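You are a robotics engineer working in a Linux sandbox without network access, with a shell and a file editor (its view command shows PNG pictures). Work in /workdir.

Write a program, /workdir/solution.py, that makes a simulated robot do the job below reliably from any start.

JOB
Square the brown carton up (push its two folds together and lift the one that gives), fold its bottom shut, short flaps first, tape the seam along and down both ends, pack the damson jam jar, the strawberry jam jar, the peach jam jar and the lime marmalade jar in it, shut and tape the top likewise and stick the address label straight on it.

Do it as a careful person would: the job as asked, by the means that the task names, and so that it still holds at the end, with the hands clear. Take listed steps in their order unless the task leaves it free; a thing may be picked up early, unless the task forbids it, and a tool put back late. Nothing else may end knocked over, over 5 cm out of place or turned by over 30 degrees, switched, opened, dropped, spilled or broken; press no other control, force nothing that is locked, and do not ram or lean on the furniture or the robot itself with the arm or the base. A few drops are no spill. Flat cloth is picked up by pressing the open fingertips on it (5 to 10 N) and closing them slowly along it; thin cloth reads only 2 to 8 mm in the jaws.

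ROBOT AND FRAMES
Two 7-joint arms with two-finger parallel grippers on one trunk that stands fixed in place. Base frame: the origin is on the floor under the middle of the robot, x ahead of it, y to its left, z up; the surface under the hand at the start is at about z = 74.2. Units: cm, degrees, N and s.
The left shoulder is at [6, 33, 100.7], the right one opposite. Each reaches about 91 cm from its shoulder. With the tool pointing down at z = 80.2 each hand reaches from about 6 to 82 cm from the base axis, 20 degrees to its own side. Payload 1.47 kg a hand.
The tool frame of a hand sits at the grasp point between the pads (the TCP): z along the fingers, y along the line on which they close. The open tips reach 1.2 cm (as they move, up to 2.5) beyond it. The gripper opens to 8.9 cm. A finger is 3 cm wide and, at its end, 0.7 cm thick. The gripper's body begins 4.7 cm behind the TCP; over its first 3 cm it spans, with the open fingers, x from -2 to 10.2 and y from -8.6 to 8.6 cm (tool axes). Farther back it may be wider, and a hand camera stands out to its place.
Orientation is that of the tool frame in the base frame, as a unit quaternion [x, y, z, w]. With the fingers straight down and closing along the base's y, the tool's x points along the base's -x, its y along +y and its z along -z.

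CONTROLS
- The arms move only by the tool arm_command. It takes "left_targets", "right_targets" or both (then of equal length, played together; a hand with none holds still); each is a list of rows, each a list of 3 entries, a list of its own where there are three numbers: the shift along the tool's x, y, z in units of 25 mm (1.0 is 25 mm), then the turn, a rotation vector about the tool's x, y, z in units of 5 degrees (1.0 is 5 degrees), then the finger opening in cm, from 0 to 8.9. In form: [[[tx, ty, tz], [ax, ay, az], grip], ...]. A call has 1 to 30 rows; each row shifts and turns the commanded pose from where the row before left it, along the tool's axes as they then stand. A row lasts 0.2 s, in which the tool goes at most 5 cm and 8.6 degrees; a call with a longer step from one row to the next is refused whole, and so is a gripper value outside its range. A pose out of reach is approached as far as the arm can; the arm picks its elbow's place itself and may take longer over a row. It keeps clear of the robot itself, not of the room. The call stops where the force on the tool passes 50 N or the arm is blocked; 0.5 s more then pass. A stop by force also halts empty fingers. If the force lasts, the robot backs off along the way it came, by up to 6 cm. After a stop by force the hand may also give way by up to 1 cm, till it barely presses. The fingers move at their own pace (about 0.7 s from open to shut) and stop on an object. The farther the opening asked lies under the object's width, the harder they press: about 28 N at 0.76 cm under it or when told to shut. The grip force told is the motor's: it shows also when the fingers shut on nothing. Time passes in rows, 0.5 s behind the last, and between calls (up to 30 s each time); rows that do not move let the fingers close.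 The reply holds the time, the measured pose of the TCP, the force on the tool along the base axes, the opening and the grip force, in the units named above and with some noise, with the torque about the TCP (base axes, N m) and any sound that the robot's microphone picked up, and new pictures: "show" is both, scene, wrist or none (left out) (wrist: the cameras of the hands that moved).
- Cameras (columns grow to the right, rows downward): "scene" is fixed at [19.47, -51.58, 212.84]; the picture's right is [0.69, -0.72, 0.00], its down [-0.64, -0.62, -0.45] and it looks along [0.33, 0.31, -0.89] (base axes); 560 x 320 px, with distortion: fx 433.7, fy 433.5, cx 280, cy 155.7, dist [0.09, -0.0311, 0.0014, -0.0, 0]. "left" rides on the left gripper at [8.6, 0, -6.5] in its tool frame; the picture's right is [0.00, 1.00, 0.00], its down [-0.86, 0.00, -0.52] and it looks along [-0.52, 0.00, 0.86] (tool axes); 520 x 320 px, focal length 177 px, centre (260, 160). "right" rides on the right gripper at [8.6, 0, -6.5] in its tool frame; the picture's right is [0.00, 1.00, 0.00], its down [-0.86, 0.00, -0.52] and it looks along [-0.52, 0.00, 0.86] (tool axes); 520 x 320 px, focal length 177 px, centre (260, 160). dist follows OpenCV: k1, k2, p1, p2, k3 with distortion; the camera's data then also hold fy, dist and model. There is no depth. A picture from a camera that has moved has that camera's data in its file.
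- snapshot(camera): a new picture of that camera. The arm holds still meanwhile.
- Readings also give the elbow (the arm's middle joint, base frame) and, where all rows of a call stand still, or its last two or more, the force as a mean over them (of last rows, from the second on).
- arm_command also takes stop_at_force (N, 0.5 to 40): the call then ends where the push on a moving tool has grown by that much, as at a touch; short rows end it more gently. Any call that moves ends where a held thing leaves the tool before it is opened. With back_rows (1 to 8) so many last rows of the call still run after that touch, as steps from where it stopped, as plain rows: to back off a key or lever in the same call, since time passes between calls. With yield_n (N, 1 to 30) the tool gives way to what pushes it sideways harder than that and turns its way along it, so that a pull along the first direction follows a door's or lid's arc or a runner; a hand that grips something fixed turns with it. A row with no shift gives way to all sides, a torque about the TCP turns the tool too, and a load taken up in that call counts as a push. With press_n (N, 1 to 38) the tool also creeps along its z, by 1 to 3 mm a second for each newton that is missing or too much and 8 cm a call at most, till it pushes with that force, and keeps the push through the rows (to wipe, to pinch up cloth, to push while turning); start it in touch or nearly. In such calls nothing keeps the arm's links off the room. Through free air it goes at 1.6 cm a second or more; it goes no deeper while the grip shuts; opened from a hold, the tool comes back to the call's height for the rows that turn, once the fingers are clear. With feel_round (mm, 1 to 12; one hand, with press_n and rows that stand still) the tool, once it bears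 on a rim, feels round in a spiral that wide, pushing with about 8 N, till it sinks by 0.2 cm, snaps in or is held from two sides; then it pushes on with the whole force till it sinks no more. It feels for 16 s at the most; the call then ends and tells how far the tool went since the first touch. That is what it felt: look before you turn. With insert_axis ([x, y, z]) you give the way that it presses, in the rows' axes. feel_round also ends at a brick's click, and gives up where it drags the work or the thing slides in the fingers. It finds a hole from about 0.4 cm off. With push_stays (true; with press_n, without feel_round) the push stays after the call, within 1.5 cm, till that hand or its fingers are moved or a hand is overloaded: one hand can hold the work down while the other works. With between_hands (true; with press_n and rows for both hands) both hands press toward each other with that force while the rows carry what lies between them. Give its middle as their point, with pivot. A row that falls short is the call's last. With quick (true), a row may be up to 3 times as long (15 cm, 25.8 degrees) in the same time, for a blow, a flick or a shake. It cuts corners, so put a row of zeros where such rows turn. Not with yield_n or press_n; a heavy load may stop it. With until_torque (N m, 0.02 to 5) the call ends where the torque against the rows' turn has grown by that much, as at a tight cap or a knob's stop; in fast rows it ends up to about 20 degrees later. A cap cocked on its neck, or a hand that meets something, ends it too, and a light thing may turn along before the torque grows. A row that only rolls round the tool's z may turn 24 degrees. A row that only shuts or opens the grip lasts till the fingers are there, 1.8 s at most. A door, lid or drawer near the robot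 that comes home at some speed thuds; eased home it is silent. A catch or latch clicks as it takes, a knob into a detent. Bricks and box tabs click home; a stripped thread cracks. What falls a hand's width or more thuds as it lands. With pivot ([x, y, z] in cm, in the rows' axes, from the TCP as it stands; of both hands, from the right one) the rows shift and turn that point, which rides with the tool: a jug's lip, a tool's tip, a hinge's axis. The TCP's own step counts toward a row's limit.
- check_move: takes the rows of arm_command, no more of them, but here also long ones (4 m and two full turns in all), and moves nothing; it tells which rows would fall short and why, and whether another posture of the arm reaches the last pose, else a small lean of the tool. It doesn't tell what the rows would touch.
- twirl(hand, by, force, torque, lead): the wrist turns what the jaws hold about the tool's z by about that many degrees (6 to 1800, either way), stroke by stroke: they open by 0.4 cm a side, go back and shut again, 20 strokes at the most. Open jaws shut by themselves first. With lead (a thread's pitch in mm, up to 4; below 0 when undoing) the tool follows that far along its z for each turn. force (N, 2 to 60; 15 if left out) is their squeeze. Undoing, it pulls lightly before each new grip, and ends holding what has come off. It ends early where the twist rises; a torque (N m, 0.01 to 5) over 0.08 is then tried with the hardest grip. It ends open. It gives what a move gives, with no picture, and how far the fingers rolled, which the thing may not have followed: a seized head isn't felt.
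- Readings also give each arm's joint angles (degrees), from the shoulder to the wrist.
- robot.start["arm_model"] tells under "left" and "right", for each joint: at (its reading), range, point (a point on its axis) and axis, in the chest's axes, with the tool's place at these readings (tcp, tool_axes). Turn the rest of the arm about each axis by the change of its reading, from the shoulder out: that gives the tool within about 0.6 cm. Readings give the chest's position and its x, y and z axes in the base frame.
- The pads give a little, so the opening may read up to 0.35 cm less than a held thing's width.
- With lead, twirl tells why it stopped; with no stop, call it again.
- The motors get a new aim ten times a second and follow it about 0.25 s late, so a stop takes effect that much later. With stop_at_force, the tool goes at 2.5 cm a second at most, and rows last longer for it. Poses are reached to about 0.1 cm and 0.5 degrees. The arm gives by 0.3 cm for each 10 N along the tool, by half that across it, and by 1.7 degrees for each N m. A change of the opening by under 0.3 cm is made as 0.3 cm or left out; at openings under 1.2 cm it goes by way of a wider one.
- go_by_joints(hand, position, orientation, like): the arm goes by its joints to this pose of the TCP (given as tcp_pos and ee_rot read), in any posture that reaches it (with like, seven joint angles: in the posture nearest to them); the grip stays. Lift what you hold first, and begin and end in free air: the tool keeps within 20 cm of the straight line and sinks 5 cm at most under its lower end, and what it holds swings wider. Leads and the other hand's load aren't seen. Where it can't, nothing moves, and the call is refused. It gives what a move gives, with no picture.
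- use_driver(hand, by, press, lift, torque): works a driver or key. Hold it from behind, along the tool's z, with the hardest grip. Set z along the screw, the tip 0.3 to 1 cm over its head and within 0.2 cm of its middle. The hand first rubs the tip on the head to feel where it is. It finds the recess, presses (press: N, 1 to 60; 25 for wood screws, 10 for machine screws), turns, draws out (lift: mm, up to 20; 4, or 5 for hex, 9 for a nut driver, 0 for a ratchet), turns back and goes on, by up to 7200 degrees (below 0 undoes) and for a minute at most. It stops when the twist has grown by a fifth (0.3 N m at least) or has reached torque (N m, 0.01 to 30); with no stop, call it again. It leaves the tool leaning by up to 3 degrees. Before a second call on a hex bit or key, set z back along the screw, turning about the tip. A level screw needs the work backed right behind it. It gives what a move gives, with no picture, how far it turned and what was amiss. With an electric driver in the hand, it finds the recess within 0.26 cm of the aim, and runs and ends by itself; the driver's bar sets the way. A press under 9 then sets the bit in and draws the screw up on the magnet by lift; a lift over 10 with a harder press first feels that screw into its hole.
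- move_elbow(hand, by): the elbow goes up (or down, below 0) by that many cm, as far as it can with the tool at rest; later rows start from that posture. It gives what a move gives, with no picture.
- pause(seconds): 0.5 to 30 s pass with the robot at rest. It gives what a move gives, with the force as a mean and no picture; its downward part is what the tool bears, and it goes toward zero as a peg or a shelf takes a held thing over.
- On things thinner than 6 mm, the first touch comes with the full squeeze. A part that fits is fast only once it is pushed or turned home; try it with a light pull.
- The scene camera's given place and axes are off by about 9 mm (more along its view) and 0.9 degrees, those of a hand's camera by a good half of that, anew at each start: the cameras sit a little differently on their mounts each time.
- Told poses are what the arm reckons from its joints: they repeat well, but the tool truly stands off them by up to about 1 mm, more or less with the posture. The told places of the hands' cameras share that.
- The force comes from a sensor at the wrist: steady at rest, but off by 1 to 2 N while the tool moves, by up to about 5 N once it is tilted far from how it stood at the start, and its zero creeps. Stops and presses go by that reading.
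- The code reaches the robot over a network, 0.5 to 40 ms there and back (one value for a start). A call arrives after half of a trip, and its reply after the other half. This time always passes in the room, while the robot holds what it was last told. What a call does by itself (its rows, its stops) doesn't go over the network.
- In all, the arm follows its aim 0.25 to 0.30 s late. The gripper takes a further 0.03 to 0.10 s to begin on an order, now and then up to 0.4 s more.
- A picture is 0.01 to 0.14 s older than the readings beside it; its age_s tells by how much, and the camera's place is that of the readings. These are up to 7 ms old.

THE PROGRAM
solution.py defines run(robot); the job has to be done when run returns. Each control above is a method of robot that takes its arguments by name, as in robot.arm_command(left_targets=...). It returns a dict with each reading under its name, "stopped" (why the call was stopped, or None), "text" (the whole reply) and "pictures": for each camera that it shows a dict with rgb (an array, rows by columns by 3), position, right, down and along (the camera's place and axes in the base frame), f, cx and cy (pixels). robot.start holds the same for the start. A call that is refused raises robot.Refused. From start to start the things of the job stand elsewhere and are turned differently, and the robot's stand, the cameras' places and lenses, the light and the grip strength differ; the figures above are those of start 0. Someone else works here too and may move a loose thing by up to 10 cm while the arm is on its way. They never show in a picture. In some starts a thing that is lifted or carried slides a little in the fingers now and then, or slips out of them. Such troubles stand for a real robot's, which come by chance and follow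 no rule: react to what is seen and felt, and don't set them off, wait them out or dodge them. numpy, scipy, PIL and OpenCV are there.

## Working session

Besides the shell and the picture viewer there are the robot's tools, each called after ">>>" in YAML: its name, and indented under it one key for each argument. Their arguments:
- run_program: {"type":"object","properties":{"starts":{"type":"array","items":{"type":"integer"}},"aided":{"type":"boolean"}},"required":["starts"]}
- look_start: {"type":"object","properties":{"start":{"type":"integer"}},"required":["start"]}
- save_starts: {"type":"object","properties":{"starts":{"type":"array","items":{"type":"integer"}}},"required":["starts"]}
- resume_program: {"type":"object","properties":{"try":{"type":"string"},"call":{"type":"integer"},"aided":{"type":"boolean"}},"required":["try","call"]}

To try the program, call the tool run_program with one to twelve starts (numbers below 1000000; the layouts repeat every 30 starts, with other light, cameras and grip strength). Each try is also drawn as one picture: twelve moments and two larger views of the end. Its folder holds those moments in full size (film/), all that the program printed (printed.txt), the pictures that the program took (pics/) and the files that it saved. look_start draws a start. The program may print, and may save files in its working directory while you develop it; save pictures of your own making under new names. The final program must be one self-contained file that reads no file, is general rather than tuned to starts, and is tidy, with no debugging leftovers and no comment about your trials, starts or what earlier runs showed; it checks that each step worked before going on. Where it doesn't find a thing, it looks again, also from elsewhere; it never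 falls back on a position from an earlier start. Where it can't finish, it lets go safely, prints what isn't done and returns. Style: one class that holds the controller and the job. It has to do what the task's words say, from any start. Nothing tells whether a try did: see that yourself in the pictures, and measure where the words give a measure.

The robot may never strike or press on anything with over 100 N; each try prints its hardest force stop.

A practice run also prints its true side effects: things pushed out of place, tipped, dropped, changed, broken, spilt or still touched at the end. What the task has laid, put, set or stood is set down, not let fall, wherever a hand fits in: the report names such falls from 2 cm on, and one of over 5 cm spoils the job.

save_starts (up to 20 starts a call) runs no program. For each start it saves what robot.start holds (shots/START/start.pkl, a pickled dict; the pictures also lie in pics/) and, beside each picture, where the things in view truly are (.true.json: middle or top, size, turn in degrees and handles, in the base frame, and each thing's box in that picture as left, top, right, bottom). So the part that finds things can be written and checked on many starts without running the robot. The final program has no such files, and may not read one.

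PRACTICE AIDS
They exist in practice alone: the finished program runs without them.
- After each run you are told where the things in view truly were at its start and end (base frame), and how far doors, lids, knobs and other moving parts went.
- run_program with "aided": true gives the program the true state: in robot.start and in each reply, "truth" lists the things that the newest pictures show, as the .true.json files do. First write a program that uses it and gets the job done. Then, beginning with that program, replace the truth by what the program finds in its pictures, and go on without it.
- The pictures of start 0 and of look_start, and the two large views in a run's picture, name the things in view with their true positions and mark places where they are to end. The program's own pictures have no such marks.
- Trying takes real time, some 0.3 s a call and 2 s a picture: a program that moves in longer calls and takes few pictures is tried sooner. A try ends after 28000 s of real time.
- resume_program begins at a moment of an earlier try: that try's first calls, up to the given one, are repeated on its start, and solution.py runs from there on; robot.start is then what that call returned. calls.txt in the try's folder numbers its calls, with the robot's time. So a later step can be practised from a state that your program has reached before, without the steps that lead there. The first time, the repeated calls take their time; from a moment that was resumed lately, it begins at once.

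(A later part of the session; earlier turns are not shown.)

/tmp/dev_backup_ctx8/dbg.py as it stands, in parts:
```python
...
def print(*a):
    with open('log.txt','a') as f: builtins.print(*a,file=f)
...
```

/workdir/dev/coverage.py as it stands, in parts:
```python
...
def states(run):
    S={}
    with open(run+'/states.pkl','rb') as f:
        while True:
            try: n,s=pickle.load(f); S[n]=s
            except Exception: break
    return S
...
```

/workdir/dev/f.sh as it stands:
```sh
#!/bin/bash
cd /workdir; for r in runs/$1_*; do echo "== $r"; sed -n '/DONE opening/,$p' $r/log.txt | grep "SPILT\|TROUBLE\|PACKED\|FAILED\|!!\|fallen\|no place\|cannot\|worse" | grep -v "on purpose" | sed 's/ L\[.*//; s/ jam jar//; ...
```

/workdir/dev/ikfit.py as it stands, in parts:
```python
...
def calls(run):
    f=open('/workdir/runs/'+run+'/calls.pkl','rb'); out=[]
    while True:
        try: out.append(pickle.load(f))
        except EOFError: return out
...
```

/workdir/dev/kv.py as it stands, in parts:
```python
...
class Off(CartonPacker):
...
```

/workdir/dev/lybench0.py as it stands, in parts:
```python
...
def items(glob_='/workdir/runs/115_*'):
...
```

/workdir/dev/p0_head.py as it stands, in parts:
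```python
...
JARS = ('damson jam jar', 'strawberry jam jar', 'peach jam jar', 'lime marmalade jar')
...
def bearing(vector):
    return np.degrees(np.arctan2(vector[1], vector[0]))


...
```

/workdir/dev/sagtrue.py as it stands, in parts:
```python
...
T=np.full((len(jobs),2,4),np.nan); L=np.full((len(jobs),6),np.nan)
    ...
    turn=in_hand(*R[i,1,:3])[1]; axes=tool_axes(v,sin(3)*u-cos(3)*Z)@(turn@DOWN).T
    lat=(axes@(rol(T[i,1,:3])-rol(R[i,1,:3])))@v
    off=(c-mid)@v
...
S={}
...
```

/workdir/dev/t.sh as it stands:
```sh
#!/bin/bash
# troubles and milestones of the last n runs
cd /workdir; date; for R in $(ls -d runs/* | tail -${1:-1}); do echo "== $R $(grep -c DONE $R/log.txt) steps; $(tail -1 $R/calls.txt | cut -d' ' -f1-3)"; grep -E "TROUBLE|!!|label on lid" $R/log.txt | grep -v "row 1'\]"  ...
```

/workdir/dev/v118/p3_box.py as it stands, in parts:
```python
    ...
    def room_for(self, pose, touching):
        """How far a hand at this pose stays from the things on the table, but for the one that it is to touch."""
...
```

>>> run_program:
  starts: [1010,1013,1014,1015,1017,1019,1020,1021]
  aided: true

```text
start 1010: the program ran to its end; ended at 1407 s after 771 calls; force stops 0; side effects: none; picture: runs/120_start1010/film.png
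truly, at the start (base frame, cm): brown carton middle [67.3, -26.8, 74.4], turned -88.0 degrees; damson jam jar middle [59.3, 4.7, 77.1], turned 158.0 degrees; brown carton inside top [63.3, -27.0, 81.5], turned -88.0 degrees; strawberry jam jar middle [58.8, -4.7, 77.1], turned -127.0 degrees; peach jam jar middle [66.9, 11.2, 77.1], turned -7.0 degrees; lime marmalade jar middle [69.8, -2.0, 77.1], turned 8.0 degrees; address label middle [80.7, -0.5, 81.5], turned -89.0 degrees; brown carton left bottom flap middle [59.4, -24.1, 75.0], turned to 0.0 degrees (shut 90.0, open 0.0); brown carton front bottom flap middle [59.1, -27.1, 74.4], turned to 0.0 degrees (shut 90.0, open 0.0); brown carton back bottom flap middle [59.6, -41.1, 75.3], turned to 0.0 degrees (shut 90.0, open 0.0); brown carton left wall middle [67.1, -23.8, 75.0], turned to 2.0 degrees (shut 90.0, open 0.0); brown carton back wall middle [67.8, -40.8, 75.3], turned to 178.0 degrees (shut 90.0, open 0.0); brown carton left top flap middle [74.9, -23.5, 75.0], turned to 0.0 degrees (shut 90.0, open 0.0); brown carton front top flap middle [75.4, -26.5, 74.4], turned to 0.0 degrees (shut 90.0, open 0.0)
truly, at the end (base frame, cm): brown carton middle [68.3, -20.3, 78.9], turned -45.0 degrees; address label middle [63.2, -25.3, 83.7], turned -135.0 degrees; brown carton back top flap middle [60.9, -28.1, 83.5], turned to 90.0 degrees (shut 90.0, open 0.0); brown carton left top flap middle [58.7, -20.7, 83.1], turned to 89.7 degrees (shut 90.0, open 0.0); brown carton back wall middle [58.3, -30.6, 78.9], turned to 91.4 degrees (shut 90.0, open 0.0); brown carton right top flap middle [67.9, -30.2, 83.1], turned to 89.7 degrees (shut 90.0, open 0.0); brown carton front top flap middle [65.8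, -22.8, 83.5], turned to 90.0 degrees (shut 90.0, open 0.0); brown carton left wall middle [56.1, -18.2, 78.9], turned to 88.6 degrees (shut 90.0, open 0.0); brown carton right wall middle [70.5, -32.7, 78.9], turned to 88.6 degrees (shut 90.0, open 0.0)
truly, parts that move: brown carton left bottom flap turns from 90 (shut) to 0 (open) degrees: 0 at the start, 0 to 100.7 on the way, 89.7 at the end; brown carton front bottom flap turns from 90 (shut) to 0 (open) degrees: 0 at the start, -0.3 to 90.3 on the way, 90 at the end; brown carton back bottom flap turns from 90 (shut) to 0 (open) degrees: 0 at the start, 0 to 90.3 on the way, 90 at the end; brown carton left wall turns from 90 (shut) to 0 (open) degrees: 2 at the start, 2 to 135 on the way, 88.6 at the end; brown carton back wall turns from 90 (shut) to 0 (open) degrees: 178 at the start, 45 to 178 on the way, 91.4 at the end; brown carton left top flap turns from 90 (shut) to 0 (open) degrees: 0 at the start, -2.7 to 90 on the way, 89.7 at the end; brown carton front top flap turns from 90 (shut) to 0 (open) degrees: 0 at the start, -63.3 to 90.3 on the way, 90 at the end; brown carton back top flap turns from 90 (shut) to 0 (open) degrees: 0 at the start, -59.8 to 90.3 on the way, 90 at the end

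start 1013: the program ran to its end; ended at 1419 s after 838 calls; force stops 0; side effects: none; picture: runs/120_start1013/film.png
truly, at the start (base frame, cm): damson jam jar middle [52.1, 20.0, 77.1], turned 113.0 degrees; brown carton inside top [56.1, -11.3, 81.5], turned -109.0 degrees; strawberry jam jar middle [60.2, 9.1, 77.1], turned -101.0 degrees; peach jam jar middle [50.4, 8.8, 77.1], turned -55.0 degrees; lime marmalade jar middle [63.7, 23.5, 77.1], turned 173.0 degrees; address label middle [71.0, 13.0, 81.5], turned -90.0 degrees; brown carton back bottom flap middle [47.5, -23.2, 75.3], turned to 0.0 degrees (shut 90.0, open 0.0); brown carton front bottom flap middle [52.1, -9.9, 74.4], turned to 0.0 degrees (shut 90.0, open 0.0); brown carton left bottom flap middle [53.5, -7.2, 75.0], turned to 0.0 degrees (shut 90.0, open 0.0); brown carton back wall middle [55.2, -25.8, 75.3], turned to 178.0 degrees (shut 90.0, open 0.0); brown carton left wall middle [60.8, -9.7, 75.0], turned to 2.0 degrees (shut 90.0, open 0.0); brown carton back top flap middle [62.9, -28.5, 75.3], turned to 0.0 degrees (shut 90.0, open 0.0); brown carton front top flap middle [67.5, -15.2, 74.4], turned to 0.0 degrees (shut 90.0, open 0.0); brown carton left top flap middle [68.1, -12.3, 75.0], turned to 0.0 degrees (shut 90.0, open 0.0); label feeder middle [73.6, 13.0, 77.7], turned -90.0 degrees
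truly, at the end (base frame, cm): brown carton middle [65.3, -11.9, 78.9], turned -38.0 degrees; strawberry jam jar middle [57.3, 20.9, 77.1], turned -60.0 degrees; address label middle [60.6, -17.3, 83.7], turned -128.0 degrees; brown carton back top flap middle [58.9, -20.7, 83.5], turned to 90.0 degrees (shut 90.0, open 0.0); brown carton back wall middle [56.8, -23.5, 78.9], turned to 91.5 degrees (shut 90.0, open 0.0); brown carton left top flap middle [55.8, -13.6, 83.1], turned to 89.7 degrees (shut 90.0, open 0.0); brown carton front top flap middle [63.1, -14.8, 83.5], turned to 90.0 degrees (shut 90.0, open 0.0); brown carton left wall middle [52.9, -11.5, 78.9], turned to 88.5 degrees (shut 90.0, open 0.0); red tape gun middle [62.4, -50.8, 76.9], turned -4.0 degrees
truly, parts that move: brown carton back bottom flap turns from 90 (shut) to 0 (open) degrees: 0 at the start, -0.1 to 90.3 on the way, 90 at the end; brown carton front bottom flap turns from 90 (shut) to 0 (open) degrees: 0 at the start, 0 to 90.3 on the way, 90 at the end; brown carton left bottom flap turns from 90 (shut) to 0 (open) degrees: 0 at the start, 0 to 101.4 on the way, 89.7 at the end; brown carton back wall turns from 90 (shut) to 0 (open) degrees: 178 at the start, 45.2 to 178 on the way, 91.5 at the end; brown carton left wall turns from 90 (shut) to 0 (open) degrees: 2 at the start, 2 to 134.8 on the way, 88.5 at the end; brown carton back top flap turns from 90 (shut) to 0 (open) degrees: 0 at the start, -60.9 to 90.3 on the way, 90 at the end; brown carton front top flap turns from 90 (shut) to 0 (open) degrees: 0 at the start, -62.5 to 90.3 on the way, 90 at the end; brown carton left top flap turns from 90 (shut) to 0 (open) degrees: 0 at the start, -3.4 to 90 on the way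, 89.7 at the end

start 1014: the program ran to its end; ended at 1296 s after 730 calls; force stops 0; side effects: none; picture: runs/120_start1014/film.png
truly, at the start (base frame, cm): damson jam jar middle [54.4, 28.8, 77.1], turned -106.0 degrees; brown carton inside top [58.3, -6.8, 81.5], turned -84.0 degrees; strawberry jam jar middle [51.2, 10.3, 77.2], turned -150.0 degrees; peach jam jar middle [64.7, 31.6, 77.1], turned -54.0 degrees; lime marmalade jar middle [64.0, 13.5, 77.1], turned -90.0 degrees; address label middle [76.0, 18.0, 81.5], turned -90.0 degrees; brown carton left bottom flap middle [54.3, -4.2, 75.0], turned to 0.0 degrees (shut 90.0, open 0.0); brown carton front bottom flap middle [54.2, -7.3, 74.4], turned to 0.0 degrees (shut 90.0, open 0.0); brown carton back bottom flap middle [55.5, -21.2, 75.3], turned to 0.0 degrees (shut 90.0, open 0.0); brown carton left wall middle [62.0, -3.5, 75.0], turned to 2.0 degrees (shut 90.0, open 0.0); brown carton back wall middle [63.6, -20.4, 75.3], turned to 178.0 degrees (shut 90.0, open 0.0)
truly, at the end (base frame, cm): brown carton middle [65.0, -10.9, 78.9], turned -37.0 degrees; address label middle [60.3, -16.5, 83.7], turned -127.0 degrees; brown carton back top flap middle [58.6, -19.6, 83.5], turned to 90.0 degrees (shut 90.0, open 0.0); brown carton back wall middle [56.4, -22.5, 78.9], turned to 90.9 degrees (shut 90.0, open 0.0); brown carton right top flap middle [66.0, -20.7, 83.1], turned to 89.7 degrees (shut 90.0, open 0.0); brown carton left top flap middle [55.4, -12.7, 83.1], turned to 89.7 degrees (shut 90.0, open 0.0); brown carton front top flap middle [62.8, -13.7, 83.5], turned to 90.0 degrees (shut 90.0, open 0.0); brown carton left wall middle [52.6, -10.5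, 78.9], turned to 89.1 degrees (shut 90.0, open 0.0); brown carton right wall middle [68.8, -22.8, 78.9], turned to 89.1 degrees (shut 90.0, open 0.0)
truly, parts that move: brown carton left bottom flap turns from 90 (shut) to 0 (open) degrees: 0 at the start, 0 to 102.7 on the way, 89.7 at the end; brown carton front bottom flap turns from 90 (shut) to 0 (open) degrees: 0 at the start, 0 to 90.3 on the way, 90 at the end; brown carton back bottom flap turns from 90 (shut) to 0 (open) degrees: 0 at the start, -2.5 to 90.3 on the way, 90 at the end; brown carton left wall turns from 90 (shut) to 0 (open) degrees: 2 at the start, 2 to 134.9 on the way, 89.1 at the end; brown carton back wall turns from 90 (shut) to 0 (open) degrees: 178 at the start, 45.1 to 178 on the way, 90.9 at the end; brown carton back top flap turns from 90 (shut) to 0 (open) degrees: 0 at the start, -60.1 to 90.3 on the way, 90 at the end; brown carton left top flap turns from 90 (shut) to 0 (open) degrees: 0 at the start, -3.9 to 90 on the way, 89.7 at the end; brown carton front top flap turns from 90 (shut) to 0 (open) degrees: 0 at the start, -62.5 to 90.3 on the way, 90 at the end

start 1015: the program ran to its end; ended at 1419 s after 789 calls; force stops 0; side effects: none; picture: runs/120_start1015/film.png
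truly, at the start (base frame, cm): damson jam jar middle [54.3, 12.7, 77.1], turned -138.0 degrees; brown carton inside top [60.0, -6.3, 81.5], turned -106.0 degrees; strawberry jam jar middle [66.8, 30.8, 77.1], turned -143.0 degrees; peach jam jar middle [55.1, 21.5, 77.1], turned -79.0 degrees; lime marmalade jar middle [63.9, 15.2, 77.1], turned -143.0 degrees; address label middle [75.0, 19.0, 81.5], turned -90.0 degrees; brown carton back bottom flap middle [52.2, -18.6, 75.3], turned to 0.0 degrees (shut 90.0, open 0.0); brown carton front bottom flap middle [56.0, -5.2, 74.4], turned to 0.0 degrees (shut 90.0, open 0.0); brown carton left bottom flap middle [57.2, -2.4, 75.0], turned to 0.0 degrees (shut 90.0, open 0.0); brown carton back wall middle [60.1, -20.8, 75.3], turned to 178.0 degrees (shut 90.0, open 0.0); brown carton left wall middle [64.6, -4.5, 75.0], turned to 2.0 degrees (shut 90.0, open 0.0); brown carton back top flap middle [67.9, -23.0, 75.3], turned to 0.0 degrees (shut 90.0, open 0.0); brown carton left top flap middle [72.1, -6.6, 75.0], turned to 0.0 degrees (shut 90.0, open 0.0); brown carton front top flap middle [71.7, -9.6, 74.4], turned to 0.0 degrees (shut 90.0, open 0.0)
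truly, at the end (base frame, cm): brown carton middle [64.3, -10.0, 78.9], turned -37.0 degrees; address label middle [59.7, -15.9, 83.7], turned -127.0 degrees; brown carton back top flap middle [58.0, -18.8, 83.5], turned to 90.0 degrees (shut 90.0, open 0.0); brown carton back wall middle [55.8, -21.7, 78.9], turned to 90.8 degrees (shut 90.0, open 0.0); brown carton right top flap middle [65.3, -19.8, 83.1], turned to 89.7 degrees (shut 90.0, open 0.0); brown carton left top flap middle [54.8, -11.9, 83.1], turned to 89.7 degrees (shut 90.0, open 0.0); brown carton front top flap middle [62.2, -12.9, 83.5], turned to 90.0 degrees (shut 90.0, open 0.0); brown carton right wall middle [68.2, -21.9, 78.9], turned to 89.2 degrees (shut 90.0, open 0.0); brown carton left wall middle [51.9, -9.8, 78.9], turned to 89.2 degrees (shut 90.0, open 0.0)
truly, parts that move: brown carton back bottom flap turns from 90 (shut) to 0 (open) degrees: 0 at the start, -0.1 to 90.3 on the way, 90 at the end; brown carton front bottom flap turns from 90 (shut) to 0 (open) degrees: 0 at the start, -0.1 to 90.3 on the way, 90 at the end; brown carton left bottom flap turns from 90 (shut) to 0 (open) degrees: 0 at the start, 0 to 101.4 on the way, 89.7 at the end; brown carton back wall turns from 90 (shut) to 0 (open) degrees: 178 at the start, 45 to 178 on the way, 90.8 at the end; brown carton left wall turns from 90 (shut) to 0 (open) degrees: 2 at the start, 2 to 135 on the way, 89.2 at the end; brown carton back top flap turns from 90 (shut) to 0 (open) degrees: 0 at the start, -61.1 to 90.3 on the way, 90 at the end; brown carton left top flap turns from 90 (shut) to 0 (open) degrees: 0 at the start, -3.9 to 90 on the way, 89.7 at the end; brown carton front top flap turns from 90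 (shut) to 0 (open) degrees: 0 at the start, -62.8 to 90.3 on the way, 90 at the end

start 1017: the program ran to its end; ended at 1298 s after 729 calls; force stops 0; side effects: none; picture: runs/120_start1017/film.png
truly, at the start (base frame, cm): brown carton middle [64.3, -8.7, 74.4], turned -88.0 degrees; damson jam jar middle [66.8, 30.6, 77.1], turned 35.0 degrees; brown carton inside top [60.3, -8.9, 81.5], turned -88.0 degrees; strawberry jam jar middle [54.2, 24.4, 77.1], turned 105.0 degrees; peach jam jar middle [66.3, 16.6, 77.1], turned 141.0 degrees; lime marmalade jar middle [58.2, 16.0, 77.1], turned 169.0 degrees; address label middle [76.0, 18.0, 81.5], turned -90.0 degrees; brown carton front bottom flap middle [56.2, -9.0, 74.4], turned to 0.0 degrees (shut 90.0, open 0.0); brown carton left bottom flap middle [56.5, -6.0, 75.0], turned to 0.0 degrees (shut 90.0, open 0.0); brown carton back bottom flap middle [56.6, -23.0, 75.3], turned to 0.0 degrees (shut 90.0, open 0.0); brown carton left wall middle [64.2, -5.7, 75.0], turned to 2.0 degrees (shut 90.0, open 0.0); brown carton back wall middle [64.7, -22.7, 75.3], turned to 178.0 degrees (shut 90.0, open 0.0); brown carton left top flap middle [71.9, -5.5, 75.0], turned to 0.0 degrees (shut 90.0, open 0.0); brown carton front top flap middle [72.4, -8.5, 74.4], turned to 0.0 degrees (shut 90.0, open 0.0); brown carton back top flap middle [72.8, -22.5, 75.3], turned to 0.0 degrees (shut 90.0, open 0.0); label feeder middle [78.6, 18.0, 77.7], turned -90.0 degrees
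truly, at the end (base frame, cm): brown carton middle [65.3, -11.3, 78.9], turned -38.0 degrees; address label middle [60.5, -17.0, 83.7], turned -127.0 degrees; brown carton back top flap middle [58.8, -20.0, 83.5], turned to 89.9 degrees (shut 90.0, open 0.0); brown carton back wall middle [56.6, -22.8, 78.9], turned to 90.8 degrees (shut 90.0, open 0.0); brown carton left top flap middle [55.7, -13.0, 83.1], turned to 89.7 degrees (shut 90.0, open 0.0); brown carton right top flap middle [66.2, -21.2, 83.1], turned to 89.7 degrees (shut 90.0, open 0.0); brown carton front top flap middle [63.1, -14.2, 83.5], turned to 90.0 degrees (shut 90.0, open 0.0); brown carton left wall middle [52.9, -10.9, 78.9], turned to 89.2 degrees (shut 90.0, open 0.0)
truly, parts that move: brown carton front bottom flap turns from 90 (shut) to 0 (open) degrees: 0 at the start, -0.1 to 90.3 on the way, 90 at the end; brown carton left bottom flap turns from 90 (shut) to 0 (open) degrees: 0 at the start, 0 to 101.7 on the way, 89.7 at the end; brown carton back bottom flap turns from 90 (shut) to 0 (open) degrees: 0 at the start, 0 to 90.4 on the way, 90 at the end; brown carton left wall turns from 90 (shut) to 0 (open) degrees: 2 at the start, 2 to 135 on the way, 89.2 at the end; brown carton back wall turns from 90 (shut) to 0 (open) degrees: 178 at the start, 45 to 178 on the way, 90.8 at the end; brown carton left top flap turns from 90 (shut) to 0 (open) degrees: 0 at the start, -1.3 to 90 on the way, 89.7 at the end; brown carton front top flap turns from 90 (shut) to 0 (open) degrees: 0 at the start, -62.9 to 90.4 on the way, 90 at the end; brown carton back top flap turns from 90 (shut) to 0 (open) degrees: 0 at the start, -60.8 to 90.3 on the way, 89.9 at the end

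start 1019: the program ran to its end; ended at 1328 s after 741 calls; force stops 0; side effects: none; picture: runs/120_start1019/film.png
truly, at the start (base frame, cm): brown carton middle [55.5, -25.9, 74.4], turned -71.0 degrees; damson jam jar middle [49.4, 6.7, 77.1], turned 110.0 degrees; brown carton inside top [51.8, -27.2, 81.5], turned -71.0 degrees; strawberry jam jar middle [42.0, 2.2, 77.1], turned 86.0 degrees; peach jam jar middle [63.7, 17.0, 77.1], turned -143.0 degrees; lime marmalade jar middle [50.9, -1.8, 77.1], turned -91.0 degrees; address label middle [64.7, 4.3, 81.5], turned -82.0 degrees; brown carton left bottom flap middle [47.2, -25.5, 75.0], turned to 0.0 degrees (shut 90.0, open 0.0); brown carton front bottom flap middle [47.8, -28.5, 74.4], turned to 0.0 degrees (shut 90.0, open 0.0); brown carton left wall middle [54.5, -23.0, 75.0], turned to 2.0 degrees (shut 90.0, open 0.0); label feeder middle [67.3, 4.7, 77.7], turned -82.0 degrees; brown carton left top flap middle [61.9, -20.5, 75.0], turned to 0.0 degrees (shut 90.0, open 0.0); brown carton back bottom flap middle [52.3, -41.8, 75.3], turned to 0.0 degrees (shut 90.0, open 0.0); brown carton front top flap middle [63.2, -23.3, 74.4], turned to 0.0 degrees (shut 90.0, open 0.0); brown carton back wall middle [60.0, -39.1, 75.3], turned to 178.0 degrees (shut 90.0, open 0.0); brown carton back top flap middle [67.7, -36.5, 75.3], turned to 0.0 degrees (shut 90.0, open 0.0)
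truly, at the end (base frame, cm): brown carton middle [64.4, -15.1, 78.9], turned -41.0 degrees; address label middle [59.6, -20.2, 83.7], turned -131.0 degrees; brown carton back top flap middle [57.6, -23.4, 83.5], turned to 90.0 degrees (shut 90.0, open 0.0); brown carton back wall middle [55.3, -26.1, 78.9], turned to 91.5 degrees (shut 90.0, open 0.0); brown carton left top flap middle [54.9, -16.2, 83.1], turned to 89.7 degrees (shut 90.0, open 0.0); brown carton front top flap middle [62.1, -17.8, 83.5], turned to 90.1 degrees (shut 90.0, open 0.0); brown carton left wall middle [52.1, -13.9, 78.9], turned to 88.5 degrees (shut 90.0, open 0.0)
truly, parts that move: brown carton left bottom flap turns from 90 (shut) to 0 (open) degrees: 0 at the start, 0 to 106.5 on the way, 89.7 at the end; brown carton front bottom flap turns from 90 (shut) to 0 (open) degrees: 0 at the start, -0.4 to 90.3 on the way, 90 at the end; brown carton left wall turns from 90 (shut) to 0 (open) degrees: 2 at the start, 2 to 134.9 on the way, 88.5 at the end; brown carton left top flap turns from 90 (shut) to 0 (open) degrees: 0 at the start, -2.7 to 92.7 on the way, 89.7 at the end; brown carton back bottom flap turns from 90 (shut) to 0 (open) degrees: 0 at the start, -1.9 to 90.3 on the way, 90 at the end; brown carton front top flap turns from 90 (shut) to 0 (open) degrees: 0 at the start, -63 to 90.3 on the way, 90.1 at the end; brown carton back wall turns from 90 (shut) to 0 (open) degrees: 178 at the start, 45.1 to 178 on the way, 91.5 at the end; brown carton back top flap turns from 90 (shut) to 0 (open) degrees: 0 at the start, -61.2 to 90.3 on the way, 90 at the end

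start 1020: the program ran to its end; ended at 1383 s after 759 calls; force stops 0; side effects: none; picture: runs/120_start1020/film.png
truly, at the start (base frame, cm): damson jam jar middle [53.1, 16.0, 77.1], turned -117.0 degrees; brown carton inside top [56.0, -11.0, 81.5], turned -90.0 degrees; strawberry jam jar middle [47.0, 5.7, 77.2], turned 133.0 degrees; peach jam jar middle [49.5, 25.4, 77.1], turned 138.0 degrees; lime marmalade jar middle [63.3, 19.9, 77.1], turned 174.0 degrees; address label middle [71.0, 13.0, 81.5], turned -90.0 degrees; brown carton left bottom flap middle [52.3, -8.0, 75.0], turned to 0.0 degrees (shut 90.0, open 0.0); brown carton front bottom flap middle [51.9, -11.0, 74.4], turned to 0.0 degrees (shut 90.0, open 0.0); brown carton left wall middle [60.0, -8.0, 75.0], turned to 2.0 degrees (shut 90.0, open 0.0); brown carton back bottom flap middle [51.9, -25.0, 75.3], turned to 0.0 degrees (shut 90.0, open 0.0); brown carton back wall middle [60.0, -25.0, 75.3], turned to 178.0 degrees (shut 90.0, open 0.0); brown carton left top flap middle [67.7, -8.0, 75.0], turned to 0.0 degrees (shut 90.0, open 0.0); brown carton front top flap middle [68.1, -11.0, 74.4], turned to 0.0 degrees (shut 90.0, open 0.0); brown carton back top flap middle [68.1, -25.0, 75.3], turned to 0.0 degrees (shut 90.0, open 0.0); label feeder middle [73.6, 13.0, 77.7], turned -90.0 degrees
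truly, at the end (base frame, cm): brown carton middle [64.6, -11.5, 78.9], turned -37.0 degrees; address label middle [60.4, -17.1, 83.7], turned -127.0 degrees; brown carton back top flap middle [58.3, -20.3, 83.5], turned to 90.0 degrees (shut 90.0, open 0.0); brown carton back wall middle [56.2, -23.1, 78.9], turned to 91.5 degrees (shut 90.0, open 0.0); brown carton right top flap middle [65.6, -21.4, 83.1], turned to 89.7 degrees (shut 90.0, open 0.0); brown carton left top flap middle [55.1, -13.3, 83.1], turned to 89.7 degrees (shut 90.0, open 0.0); brown carton front top flap middle [62.4, -14.3, 83.5], turned to 90.1 degrees (shut 90.0, open 0.0); brown carton left wall middle [52.2, -11.2, 78.9], turned to 88.5 degrees (shut 90.0, open 0.0); brown carton right wall middle [68.5, -23.5, 78.9], turned to 88.5 degrees (shut 90.0, open 0.0); red tape gun middle [63.7, -48.5, 76.9], turned 5.0 degrees
truly, parts that move: brown carton left bottom flap turns from 90 (shut) to 0 (open) degrees: 0 at the start, 0 to 104.7 on the way, 89.7 at the end; brown carton front bottom flap turns from 90 (shut) to 0 (open) degrees: 0 at the start, -0.1 to 90.3 on the way, 90 at the end; brown carton left wall turns from 90 (shut) to 0 (open) degrees: 2 at the start, 2 to 135 on the way, 88.5 at the end; brown carton back bottom flap turns from 90 (shut) to 0 (open) degrees: 0 at the start, 0 to 90.3 on the way, 90 at the end; brown carton back wall turns from 90 (shut) to 0 (open) degrees: 178 at the start, 45 to 178 on the way, 91.5 at the end; brown carton left top flap turns from 90 (shut) to 0 (open) degrees: 0 at the start, -4.1 to 90 on the way, 89.7 at the end; brown carton front top flap turns from 90 (shut) to 0 (open) degrees: 0 at the start, -62.6 to 90.3 on the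 way, 90.1 at the end; brown carton back top flap turns from 90 (shut) to 0 (open) degrees: 0 at the start, -61.7 to 90.3 on the way, 90 at the end

start 1021: the program ran to its end; ended at 1238 s after 689 calls; force stops 0; side effects: none; picture: runs/120_start1021/film.png
truly, at the start (base frame, cm): brown carton middle [55.0, -16.0, 74.4], turned -90.0 degrees; damson jam jar middle [42.0, 15.0, 77.1], turned 100.0 degrees; brown carton inside top [51.0, -16.0, 81.5], turned -90.0 degrees; strawberry jam jar middle [50.8, 21.0, 77.1], turned 45.0 degrees; peach jam jar middle [43.5, 6.2, 77.1], turned -52.0 degrees; lime marmalade jar middle [57.2, 4.9, 77.1], turned -112.0 degrees; address label middle [66.0, 8.0, 81.5], turned -90.0 degrees; brown carton left bottom flap middle [47.3, -13.0, 75.0], turned to 0.0 degrees (shut 90.0, open 0.0); brown carton front bottom flap middle [46.9, -16.0, 74.4], turned to 0.0 degrees (shut 90.0, open 0.0); brown carton back bottom flap middle [46.9, -30.0, 75.3], turned to 0.0 degrees (shut 90.0, open 0.0); brown carton left wall middle [55.0, -13.0, 75.0], turned to 2.0 degrees (shut 90.0, open 0.0); brown carton back wall middle [55.0, -30.0, 75.3], turned to 178.0 degrees (shut 90.0, open 0.0); brown carton left top flap middle [62.7, -13.0, 75.0], turned to 0.0 degrees (shut 90.0, open 0.0); brown carton front top flap middle [63.1, -16.0, 74.4], turned to 0.0 degrees (shut 90.0, open 0.0); brown carton back top flap middle [63.1, -30.0, 75.3], turned to 0.0 degrees (shut 90.0, open 0.0); label feeder middle [68.6, 8.0, 77.7], turned -90.0 degrees
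truly, at the end (base frame, cm): brown carton middle [62.6, -9.3, 78.9], turned -33.0 degrees; address label middle [58.4, -15.3, 83.7], turned -123.0 degrees; brown carton back top flap middle [56.8, -18.4, 83.5], turned to 89.9 degrees (shut 90.0, open 0.0); brown carton back wall middle [54.8, -21.4, 78.9], turned to 90.3 degrees (shut 90.0, open 0.0); brown carton left top flap middle [53.2, -11.8, 83.1], turned to 89.7 degrees (shut 90.0, open 0.0); brown carton front top flap middle [60.7, -12.3, 83.5], turned to 90.0 degrees (shut 90.0, open 0.0); red tape gun middle [58.7, -53.5, 76.9], turned 5.0 degrees; brown carton left wall middle [50.1, -9.9, 78.9], turned to 89.7 degrees (shut 90.0, open 0.0)
truly, parts that move: brown carton left bottom flap turns from 90 (shut) to 0 (open) degrees: 0 at the start, 0 to 101.5 on the way, 89.7 at the end; brown carton front bottom flap turns from 90 (shut) to 0 (open) degrees: 0 at the start, -0.2 to 90.3 on the way, 90 at the end; brown carton back bottom flap turns from 90 (shut) to 0 (open) degrees: 0 at the start, -1 to 90.3 on the way, 90 at the end; brown carton left wall turns from 90 (shut) to 0 (open) degrees: 2 at the start, 2 to 135 on the way, 89.7 at the end; brown carton back wall turns from 90 (shut) to 0 (open) degrees: 178 at the start, 45 to 178 on the way, 90.3 at the end; brown carton left top flap turns from 90 (shut) to 0 (open) degrees: 0 at the start, -1.8 to 90 on the way, 89.7 at the end; brown carton front top flap turns from 90 (shut) to 0 (open) degrees: 0 at the start, -63.1 to 90.3 on the way, 90 at the end; brown carton back top flap turns from 90 (shut) to 0 (open) degrees: 0 at the start, -60.4 to 90.3 on the way, 89.9 at the end
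```

```bash
cd /workdir && dev/f.sh 120 130; echo; dev/t.sh 8 150 6 | grep -v "came down\|jam jar"; python3 dev/sagbench.py 120; python3 dev/tilt.py 120 >/dev/null; python3 dev/sagtrue.py 0.0 | head -32
```

```text
== runs/120_start1010
352 SPILT crowd damson [('5.3', -64), ('5.3', 29)]
356 TROUBLE the fingers came down on the damson
373 fit fallen damson [ 59.62   3.64 117.28] 0.61
403 PACKED damson
449 SPILT crowd strawberry [('5.7', 98), ('5.7', -170)]
453 TROUBLE the fingers came down on the strawberry
470 fit fallen strawberry [68.57 -5.83  8.15] 0.58
475 TROUBLE the fingers came down on the strawberry
492 fit fallen strawberry [68.63 -5.84  5.31] 0.55
519 TROUBLE a jar did not get down to its place
533 PACKED strawberry
563 PACKED peach
578 PACKED lime
== runs/120_start1013
353 SPILT crowd damson [('5.3', 10), ('5.1', 99)]
358 TROUBLE the fingers came down on the damson
375 fit fallen damson [ 53.14  20.09 190.91] 0.57
405 PACKED damson
451 SPILT crowd strawberry [('5.2', 75), ('5.2', 173)]
456 TROUBLE the fingers came down on the strawberry
473 fit fallen strawberry [ 57.57  21.72 252.71] 0.58
479 TROUBLE the fingers came down on the strawberry
496 fit fallen strawberry [ 57.5   21.71 255.78] 0.55
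502 TROUBLE the fingers came down on the strawberry
519 fit fallen strawberry [56.39 20.89 -2.41] 0.54
525 TROUBLE the fingers came down on the strawberry
542 fit fallen strawberry [ 57.38  21.7  258.1 ] 0.55
548 TROUBLE the fingers came down on the strawberry
548 FAILED strawberry the fingers came down on the strawberry jam jar
561 TROUBLE the fingers came down on the peach
578 fit fallen peach [58.47 25.21 76.51] 0.52
609 PACKED peach
640 PACKED lime
  !! 753 go_by_joints the robot refused a move (it found no way there; nothing moved)
  !! 754 go_by_joints the robot refused a move (it found no way there; nothing moved)
  !! 755 go_by_joints the robot refused a move (it found no way there; nothing moved)
== runs/120_start1014
342 SPILT crowd damson [('5.6', -70), ('5.5', 22)]
373 PACKED damson
419 SPILT crowd strawberry [('5.4', 8), ('5.2', 101)]
424 TROUBLE the fingers came down on the strawberry
441 fit fallen strawberry [ 57.54  23.56 188.1 ] 0.63
472 PACKED strawberry
503 PACKED peach
534 PACKED lime
== runs/120_start1015
350 SPILT crowd damson [('5.3', -87), ('5.3', -1)]
355 TROUBLE the fingers came down on the damson
372 fit fallen damson [54.22 11.61 93.32] 0.62
402 PACKED damson
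448 SPILT crowd strawberry [('5.4', -8), ('5.5', 88)]
453 TROUBLE the fingers came down on the strawberry
470 fit fallen strawberry [ 55.23   7.16 168.14] 0.57
476 TROUBLE the fingers came down on the strawberry
493 fit fallen strawberry [ 55.24   7.15 165.19] 0.58
525 PACKED strawberry
541 PACKED peach
557 PACKED lime
  !! 608 stopped in row 6 (right hand): the held thing left the tool; the commanded pose is now the measured one [] [[18, 40, 41, 
608 TROUBLE the tape gun slipped out of the fingers
== runs/120_start1017
342 SPILT crowd damson [('5.5', 179), ('5.1', 93)]
373 PACKED damson
419 SPILT crowd strawberry [('5.2', 112), ('5.3', 21)]
424 TROUBLE the fingers came down on the strawberry
441 fit fallen strawberry [ 62.03  30.95 200.4 ] 0.64
472 PACKED strawberry
503 PACKED peach
534 PACKED lime
== runs/120_start1019
353 SPILT crowd damson [('5.1', 102), ('5.3', 15)]
358 TROUBLE the fingers came down on the damson
375 fit fallen damson [ 49.13   7.58 284.03] 0.58
405 PACKED damson
451 SPILT crowd strawberry [('5.1', -157), ('5.2', 118)]
456 TROUBLE the fingers came down on the strawberry
473 fit fallen strawberry [47.47 11.2  18.28] 0.56
504 PACKED strawberry
520 PACKED peach
536 PACKED lime
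  !! 657 go_by_joints the robot refused a move (it found no way there; nothing moved)
  !! 658 go_by_joints the robot refused a move (it found no way there; nothing moved)
  !! 659 go_by_joints the robot refused a move (it found no way there; nothing moved)
== runs/120_start1020
342 SPILT crowd damson [('5.5', -69), ('5.5', 24)]
347 TROUBLE the fingers came down on the damson
364 fit fallen damson [ 53.47  14.94 113.85] 0.56
383 TROUBLE the fingers came down on the damson
400 fit fallen damson [51.07 -4.3  47.55] 0.09
430 PACKED damson
476 SPILT crowd strawberry [('5.1', -74), ('5.4', 9)]
481 TROUBLE the fingers came down on the strawberry
498 fit fallen strawberry [ 55.34  10.02 109.89] 0.53
529 PACKED strawberry
544 PACKED peach
575 PACKED lime
== runs/120_start1021
346 SPILT crowd damson [('5.5', -29), ('5.2', 63)]
351 TROUBLE the fingers came down on the damson
368 fit fallen damson [ 42.22  15.68 242.31] 0.58
398 PACKED damson
444 SPILT crowd strawberry [('6.0', -38), ('5.6', 45)]
460 PACKED strawberry
476 PACKED peach
492 PACKED lime

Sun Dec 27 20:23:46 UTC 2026
== runs/120_start1010 9 steps; 771 1407.0 s
519 TROUBLE a jar did not get down to its place
766 label on lid [-0.16  0.08] -0.52
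  (+1 alike)
== runs/120_start1013 9 steps; 835 1419.0 s
  !! 32 stopped in row 2 (right hand): the held thing left the tool [] [[-8, -29, 1, 119, 0, 90, -6], [-3, 21, 16, 115, -8, 44, 18]]
  !! 753 go_by_joints the robot refused a move (it found no way there; nothing moved)
833 label on lid [-0.54  0.1 ] -1.5
== runs/120_start1014 9 steps; 730 1296.2 s
725 label on lid [-0.32 -0.11] 0.12
== runs/120_start1015 9 steps; 787 1418.5 s
  !! 53 go_by_joints the robot refused a move (it found no way there; nothing moved)
  !! 608 stopped in row 6 (right hand): the held thing left the tool [] [[18, 40, 41, 112, 50, -34, -57], [-9, 6, -5, 105, 10, 52, 1]]
608 TROUBLE the tape gun slipped out of the fingers
784 label on lid [-0.19 -0.29] -0.35
== runs/120_start1017 9 steps; 729 1297.6 s
724 label on lid [-0.22 -0.16] 1.01
== runs/120_start1019 9 steps; 738 1328.1 s
  !! 657 go_by_joints the robot refused a move (it found no way there; nothing moved)
736 label on lid [-0.43  0.11] -0.21
  (+2 alike)
== runs/120_start1020 9 steps; 759 1382.7 s
754 label on lid [-0.11  0.22] -0.13
  (+1 alike)
== runs/120_start1021 9 steps; 689 1237.9 s
684 label on lid [-0.31 -0.21] 0.05
view 0 16 true mean [44.95  0.51  0.06  0.08] std [2.57 0.15 0.2  0.04]
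 free err [ 0.99 -0.44 -0.02] [0.99 0.15 0.31] [2.72 0.66 0.52]
 fixed err [ 0.83 -0.42 -0.06] [1.23 0.13 0.2 ] [3.35 0.68 0.51]
view 1 16 true mean [44.86  0.52  0.09  0.07] std [2.59 0.13 0.2  0.04]
 free err [ 1.24 -0.42 -0.16] [0.82 0.18 0.25] [2.59 0.8  0.63]
 fixed err [ 1.56 -0.45 -0.09] [1.17 0.12 0.2 ] [3.62 0.66 0.58]
16
[[-1.12 -0.15 -0.88 -1.2  -1.21 -1.36]
 [-1.12 -0.14 -0.86 -1.15 -1.21 -1.32]
 [-1.   -0.1  -0.77 -0.96 -1.06 -1.11]
 [-0.54  0.04 -0.32 -0.45 -0.53 -0.64]
 [-0.24  0.19  0.03 -0.32 -0.41 -0.44]
 [-0.2   0.24  0.34 -0.18 -0.23 -0.25]
 [-0.19  0.24  0.46 -0.14 -0.16 -0.17]]
120_start1017/ [-1.12  0.1  -0.06 -1.2  -1.21 -1.23] 2.5859002344368633 ..R.R!RR......t.tttttttt.t......LL.L!......
120_start1017/ [-1.11  0.09 -0.88 -1.04 -1.2  -1.36] 2.2747588308684072 ......RR......tttttttttt.t....c..LL.......
120_start1019/ [-0.83  0.11 -0.31 -0.88 -0.93 -0.99] 1.9835206859360852 .R...R!RR......t.tttttttt.t....c..L.L!......
120_start1019/ [-0.74  0.    0.46 -0.83 -0.74 -0.66] 1.989399777687602 .....RR......t.tttttttt.t.......LLL.......
120_start1020/ [-0.9  -0.08 -0.52 -0.73 -0.82 -0.92] 0.8688845193018437 ...R.R!RR.......ttttttttttt......LL.L!L..!
120_start1014/ [-0.53  0.06 -0.02 -0.58 -0.59 -0.59] 1.5510213783385396 .....RR...c....tttttttt.t......LLL.......
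120_start1020/ [-0.9  -0.08 -0.52 -0.73 -0.82 -0.92] 0.8688845193018437 ...R.R!RR.......ttttttttttt......LL.L!L..!
120_start1014/ [-0.53  0.06 -0.02 -0.58 -0.59 -0.59] 1.5510213783385396 .....RR...c....tttttttt.t......LLL.......
120_start1020/ [-0.78 -0.15 -0.32 -0.57 -0.63 -0.69] 0.4315418482367477 ....RRR.c.....tttttttttt......LL.L......
120_start1010/ [-0.57 -0.11  0.05 -0.47 -0.46 -0.45] 1.0789405134168533 .....RRR......t.ttttttttt.......LLL.......
120_start1021/ [-0.4   0.12 -0.42 -0.44 -0.51 -0.59] 2.143186535462604 ..R.RR!R.....t...tttttttt.t.......LLLL!........
120_start1015/ [-0.21  0.23 -0.   -0.43 -0.43 -0.43] -0.4754796189752639 .....RRR......t.ttttttttt......LLL.......
120_start1013/ [-0.55 -0.1  -0.13 -0.43 -0.45 -0.48] 1.3534052378246244 ...RRR..c......tttttttt.t.......LLL.........
120_start1013/ [-0.5   0.03 -0.62 -0.41 -0.53 -0.64] 1.000441554026466 ..R.R!RR......tttttttttt.t.....L.LLL!......
120_start1014/ [-0.38  0.15 -0.82 -0.38 -0.53 -0.68] 1.1005664892550158 ...R.R!RR......t.tttttttt.t......LLLL!......
120_start1015/ [-0.27  0.24 -0.73 -0.38 -0.51 -0.64] -0.06149118258871766 ...RR!RR......t.ttttttttt.......L.LLL!.......
120_start1010/ [-0.41 -0.03 -0.68 -0.26 -0.38 -0.5 ] 0.6930095026731777 ..R.R!RR......t..tttttttt.t...c..LLL!......
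120_start1021/ [-0.19 -0.04 -0.08 -0.14 -0.16 -0.17] 1.3353863851469328 .....R.R..c......ttttttttt......L.LL.......
```

```bash
cd /workdir && sed -i 's/lat=(axes@(rol(T\[i,1,:3\])-rol(R\[i,1,:3\])))@v/lat=(axes@(rol(T[i,1,:3])-in_hand(*T[i,1,:3])[1]@Z*GUN_ROLLER[2]-rol(R[i,1,:3])))@v/' dev/sagtrue.py && python3 dev/sagtrue.py 0.0 | sed -n 7,14p; cat > /tmp/g.py <<'E'
exec(open('/workdir/dev/kv.py').read())
import sys
run=sys.argv[1]
def load(f):
    out=[]
    with open(f,'rb') as h:
        while True:
            try: out.append(pickle.load(h))
            except Exception: return out
C={c['n']:c for c in load(f'/workdir/runs/{run}/calls.pkl')}; S=dict(load(f'/workdir/runs/{run}/states.pkl'))
for n in map(int,sys.argv[2:]):
    c=C[n]; hand='left' if c['kw'].get('left_targets') else 'right'; a=c['after']
    R=Rotation.from_quat(a[hand+'_ee_rot']).as_matrix(); p=np.array(a[hand+'_tcp_pos'])
    k=sorted(glob.glob(f'/workdir/runs/{run}/k*_{hand}.pkl'),key=lambda f:abs(int(re.search(r'/k(\d+)',f).group(1))-n+2))[0]; T=pickle.load(open(k,'rb'))['truth']
    o=Off(); o.__dict__.update(S[n-2]); 
    print(n,hand,p,'tilt %.0f'%np.degrees(np.arccos(-R[2,2])),'close %.0f'%bearing(R[:,1]),'cam %.0f'%bearing(R[:,0]),'F',a[hand+'_contact_force'],'w',a[hand+'_gripper_width'])
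    print('    true',{n[:3]:t['centre'][:2] for n,t in T.items() if n in JARS},'est',{n[:3]:np.round(p[:2],1) for n,p in o.jars.items()})
    for name in o.jars:
        if np.linalg.norm(o.jars[name][:2]-p[:2])<2.8: 
            fin=p+R[:,2]*(78.7-p[2])/R[2,2]; print('    room at stop %.2f at end %.2f'%(o.room_for((p,R,7.2),name),o.room_for((fin,R,7.2),name)),'aside',np.round(fin-o.jars[name],1))
E
python3 /tmp/g.py 120_start1013 456 479 502 525 548 561; python3 /tmp/g.py 120_start1010 453 475;  python3 /tmp/g.py 120_start1015 453 476; sed -n '/^51[0-9] /p' runs/120_start1010/log.txt | cut -c1-200
```

```text
16
[[-0.62 -0.15 -0.88 -0.7  -0.72 -0.86]
 [-0.62 -0.14 -0.86 -0.65 -0.71 -0.82]
 [-0.5  -0.1  -0.77 -0.46 -0.56 -0.61]
 [-0.04  0.04 -0.32  0.05 -0.03 -0.14]
 [ 0.26  0.19  0.03  0.18  0.09  0.06]
 [ 0.3   0.24  0.34  0.32  0.27  0.25]
 [ 0.31  0.24  0.46  0.36  0.34  0.32]]
456 right [56.13 20.8  82.26] tilt 23 close -59 cam 31 F [-0.2, 0.2, 0.9] w 7.2
    true {'dam': [59.4, -12.8], 'str': [57.3, 20.9], 'pea': [58.6, 25.9], 'lim': [52.1, 21.6]} est {'pea': array([58.4, 26.4]), 'lim': array([52.2, 21.5]), 'str': array([57.1, 21.2])}
    room at stop 0.39 at end -1.02 aside [0.2 0.4 1.6]
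479 right [56.86 21.02 82.3 ] tilt 22 close -44 cam 46 F [0.3, 0.3, 0.5] w 7.2
    true {'dam': [59.4, -12.8], 'str': [57.3, 20.9], 'pea': [58.6, 25.9], 'lim': [52.1, 21.6]} est {'pea': array([58.4, 26.3]), 'lim': array([52.2, 21.5]), 'str': array([57.1, 21.2])}
    room at stop -0.18 at end -0.31 aside [0.8 0.9 1.6]
502 right [56.84 21.01 82.29] tilt 22 close -43 cam 46 F [0.1, -0.2, 0.7] w 7.2
    true {'dam': [59.4, -12.8], 'str': [57.3, 20.9], 'pea': [58.6, 25.9], 'lim': [52.1, 21.6]} est {'pea': array([58.4, 26.3]), 'lim': array([52.2, 21.6]), 'str': array([57. , 21.2])}
    room at stop -0.27 at end -0.29 aside [0.8 0.9 1.6]
525 right [56.98 21.11 82.3 ] tilt 23 close -44 cam 46 F [0.2, 0.2, 0.4] w 7.2
    true {'dam': [59.4, -12.8], 'str': [57.3, 20.9], 'pea': [58.6, 25.9], 'lim': [52.1, 21.6]} est {'pea': array([58.4, 26.3]), 'lim': array([52.1, 21.5]), 'str': array([57.1, 21.2])}
    room at stop 0.04 at end -0.42 aside [0.9 1.  1.6]
548 right [56.91 21.11 82.31] tilt 22 close -44 cam 46 F [0.4, 0.2, 0.5] w 7.2
    true {'dam': [59.4, -12.8], 'str': [57.3, 20.9], 'pea': [58.6, 25.9], 'lim': [52.1, 21.6]} est {'pea': array([58.4, 26.3]), 'lim': array([52.1, 21.5]), 'str': array([57. , 21.2])}
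    room at stop -0.07 at end -0.35 aside [0.9 1.  1.6]
561 left [58.82 25.97 81.92] tilt 0 close -82 cam 8 F [0.3, 1.2, 1.1] w 7.2
    true {'dam': [59.4, -12.8], 'str': [57.3, 20.9], 'pea': [58.6, 25.9], 'lim': [52.1, 21.6]} est {'lim': array([52.1, 21.5]), 'pea': array([58.7, 25.9])}
    room at stop 3.30 at end 3.00 aside [0.2 0.  1.6]
453 right [68.52 -4.96 82.4 ] tilt 22 close -127 cam -37 F [-0.6, -1.1, 1.0] w 7.2
    true {'dam': [62.9, -21.6], 'str': [69.3, -5.8], 'pea': [68.6, -0.3], 'lim': [63.9, -6.8]} est {'pea': array([68.6, -0.2]), 'lim': array([63.8, -6.8]), 'str': array([69.3, -5.8])}
    room at stop -0.22 at end -0.38 aside [ 0.4 -0.   1.6]
475 right [68.29 -4.94 82.42] tilt 22 close -127 cam -37 F [-0.3, -1.4, 1.4] w 7.2
    true {'dam': [62.9, -21.6], 'str': [69.3, -5.8], 'pea': [68.5, -0.3], 'lim': [63.8, -6.8]} est {'pea': array([68.5, -0. ]), 'lim': array([63.8, -6.7]), 'str': array([69.3, -5.8])}
    room at stop -0.19 at end -0.28 aside [ 0.2 -0.   1.6]
453 right [55.53  6.38 82.65] tilt 22 close 40 cam 130 F [-0.8, 1.9, 1.0] w 7.2
    true {'dam': [58.3, -11.1], 'str': [54.5, 7.4], 'pea': [59.7, 6.7], 'lim': [54.6, 12.8]} est {'pea': array([59.8,  6.4]), 'lim': array([54.6, 12.8]), 'str': array([54.5,  7.5])}
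    room at stop -0.07 at end -0.42 aside [0.1 0.2 1.6]
476 right [53.56  8.44 82.43] tilt 22 close -140 cam -50 F [0.0, -3.1, 2.7] w 7.2
    true {'dam': [58.3, -11.1], 'str': [54.5, 7.4], 'pea': [59.8, 6.6], 'lim': [54.6, 12.8]} est {'pea': array([59.8,  6.5]), 'lim': array([54.4, 12.6]), 'str': array([54.4,  7.3])}
    room at stop -0.14 at end -0.45 aside [ 0.2 -0.   1.6]
510 fit strawberry jam jar [58.1   6.61] 0.89
510 fit peach jam jar [69.4   0.29] 0.9
510 fit lime marmalade jar None 0
513 jar gripped L[-65.6,23.5,31.5] F[-0.6,0.5,0.1] w8.9 [-8,-28,0,118,0,90,-8] R[-28.7,18.7,-2.5] F[-0.7,0.2,-1.3] w5.0 [25,37,11,104,-18,17,13]
515 over carton L[-65.6,23.5,31.5] F[-0.6,0.5,0.2] w8.9 [-8,-28,0,118,0,90,-8] R[0.3,3.7,17.2] F[-1.5,-0.2,-2.8] w5.0 [-3,9,11,112,1,33,-37]
516 jar down L[-65.6,23.5,31.5] F[-0.4,0.5,0.2] w8.9 [-8,-28,0,118,0,90,-8] R[3.2,3.7,4.4] F[-0.3,-1.5,-1.8] w5.0 [-4,23,10,115,0,16,-40]
518 jar down L[-65.6,23.5,31.5] F[-0.7,0.6,0.2] w8.9 [-8,-28,0,118,0,90,-8] R[3.1,3.8,4.4] F[-0.4,-1.8,-1.3] w5.0 [-4,23,10,115,0,16,-40]
519 TROUBLE a jar did not get down to its place L[-65.6,23.5,31.5] F[-0.7,0.6,0.2] w8.9 [-8,-28,0,118,0,90,-8] R[3.1,3.8,4.4] F[-0.4,-1.8,-1.3] w5.0 [-4,23,10,115,0,16,-40]
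```

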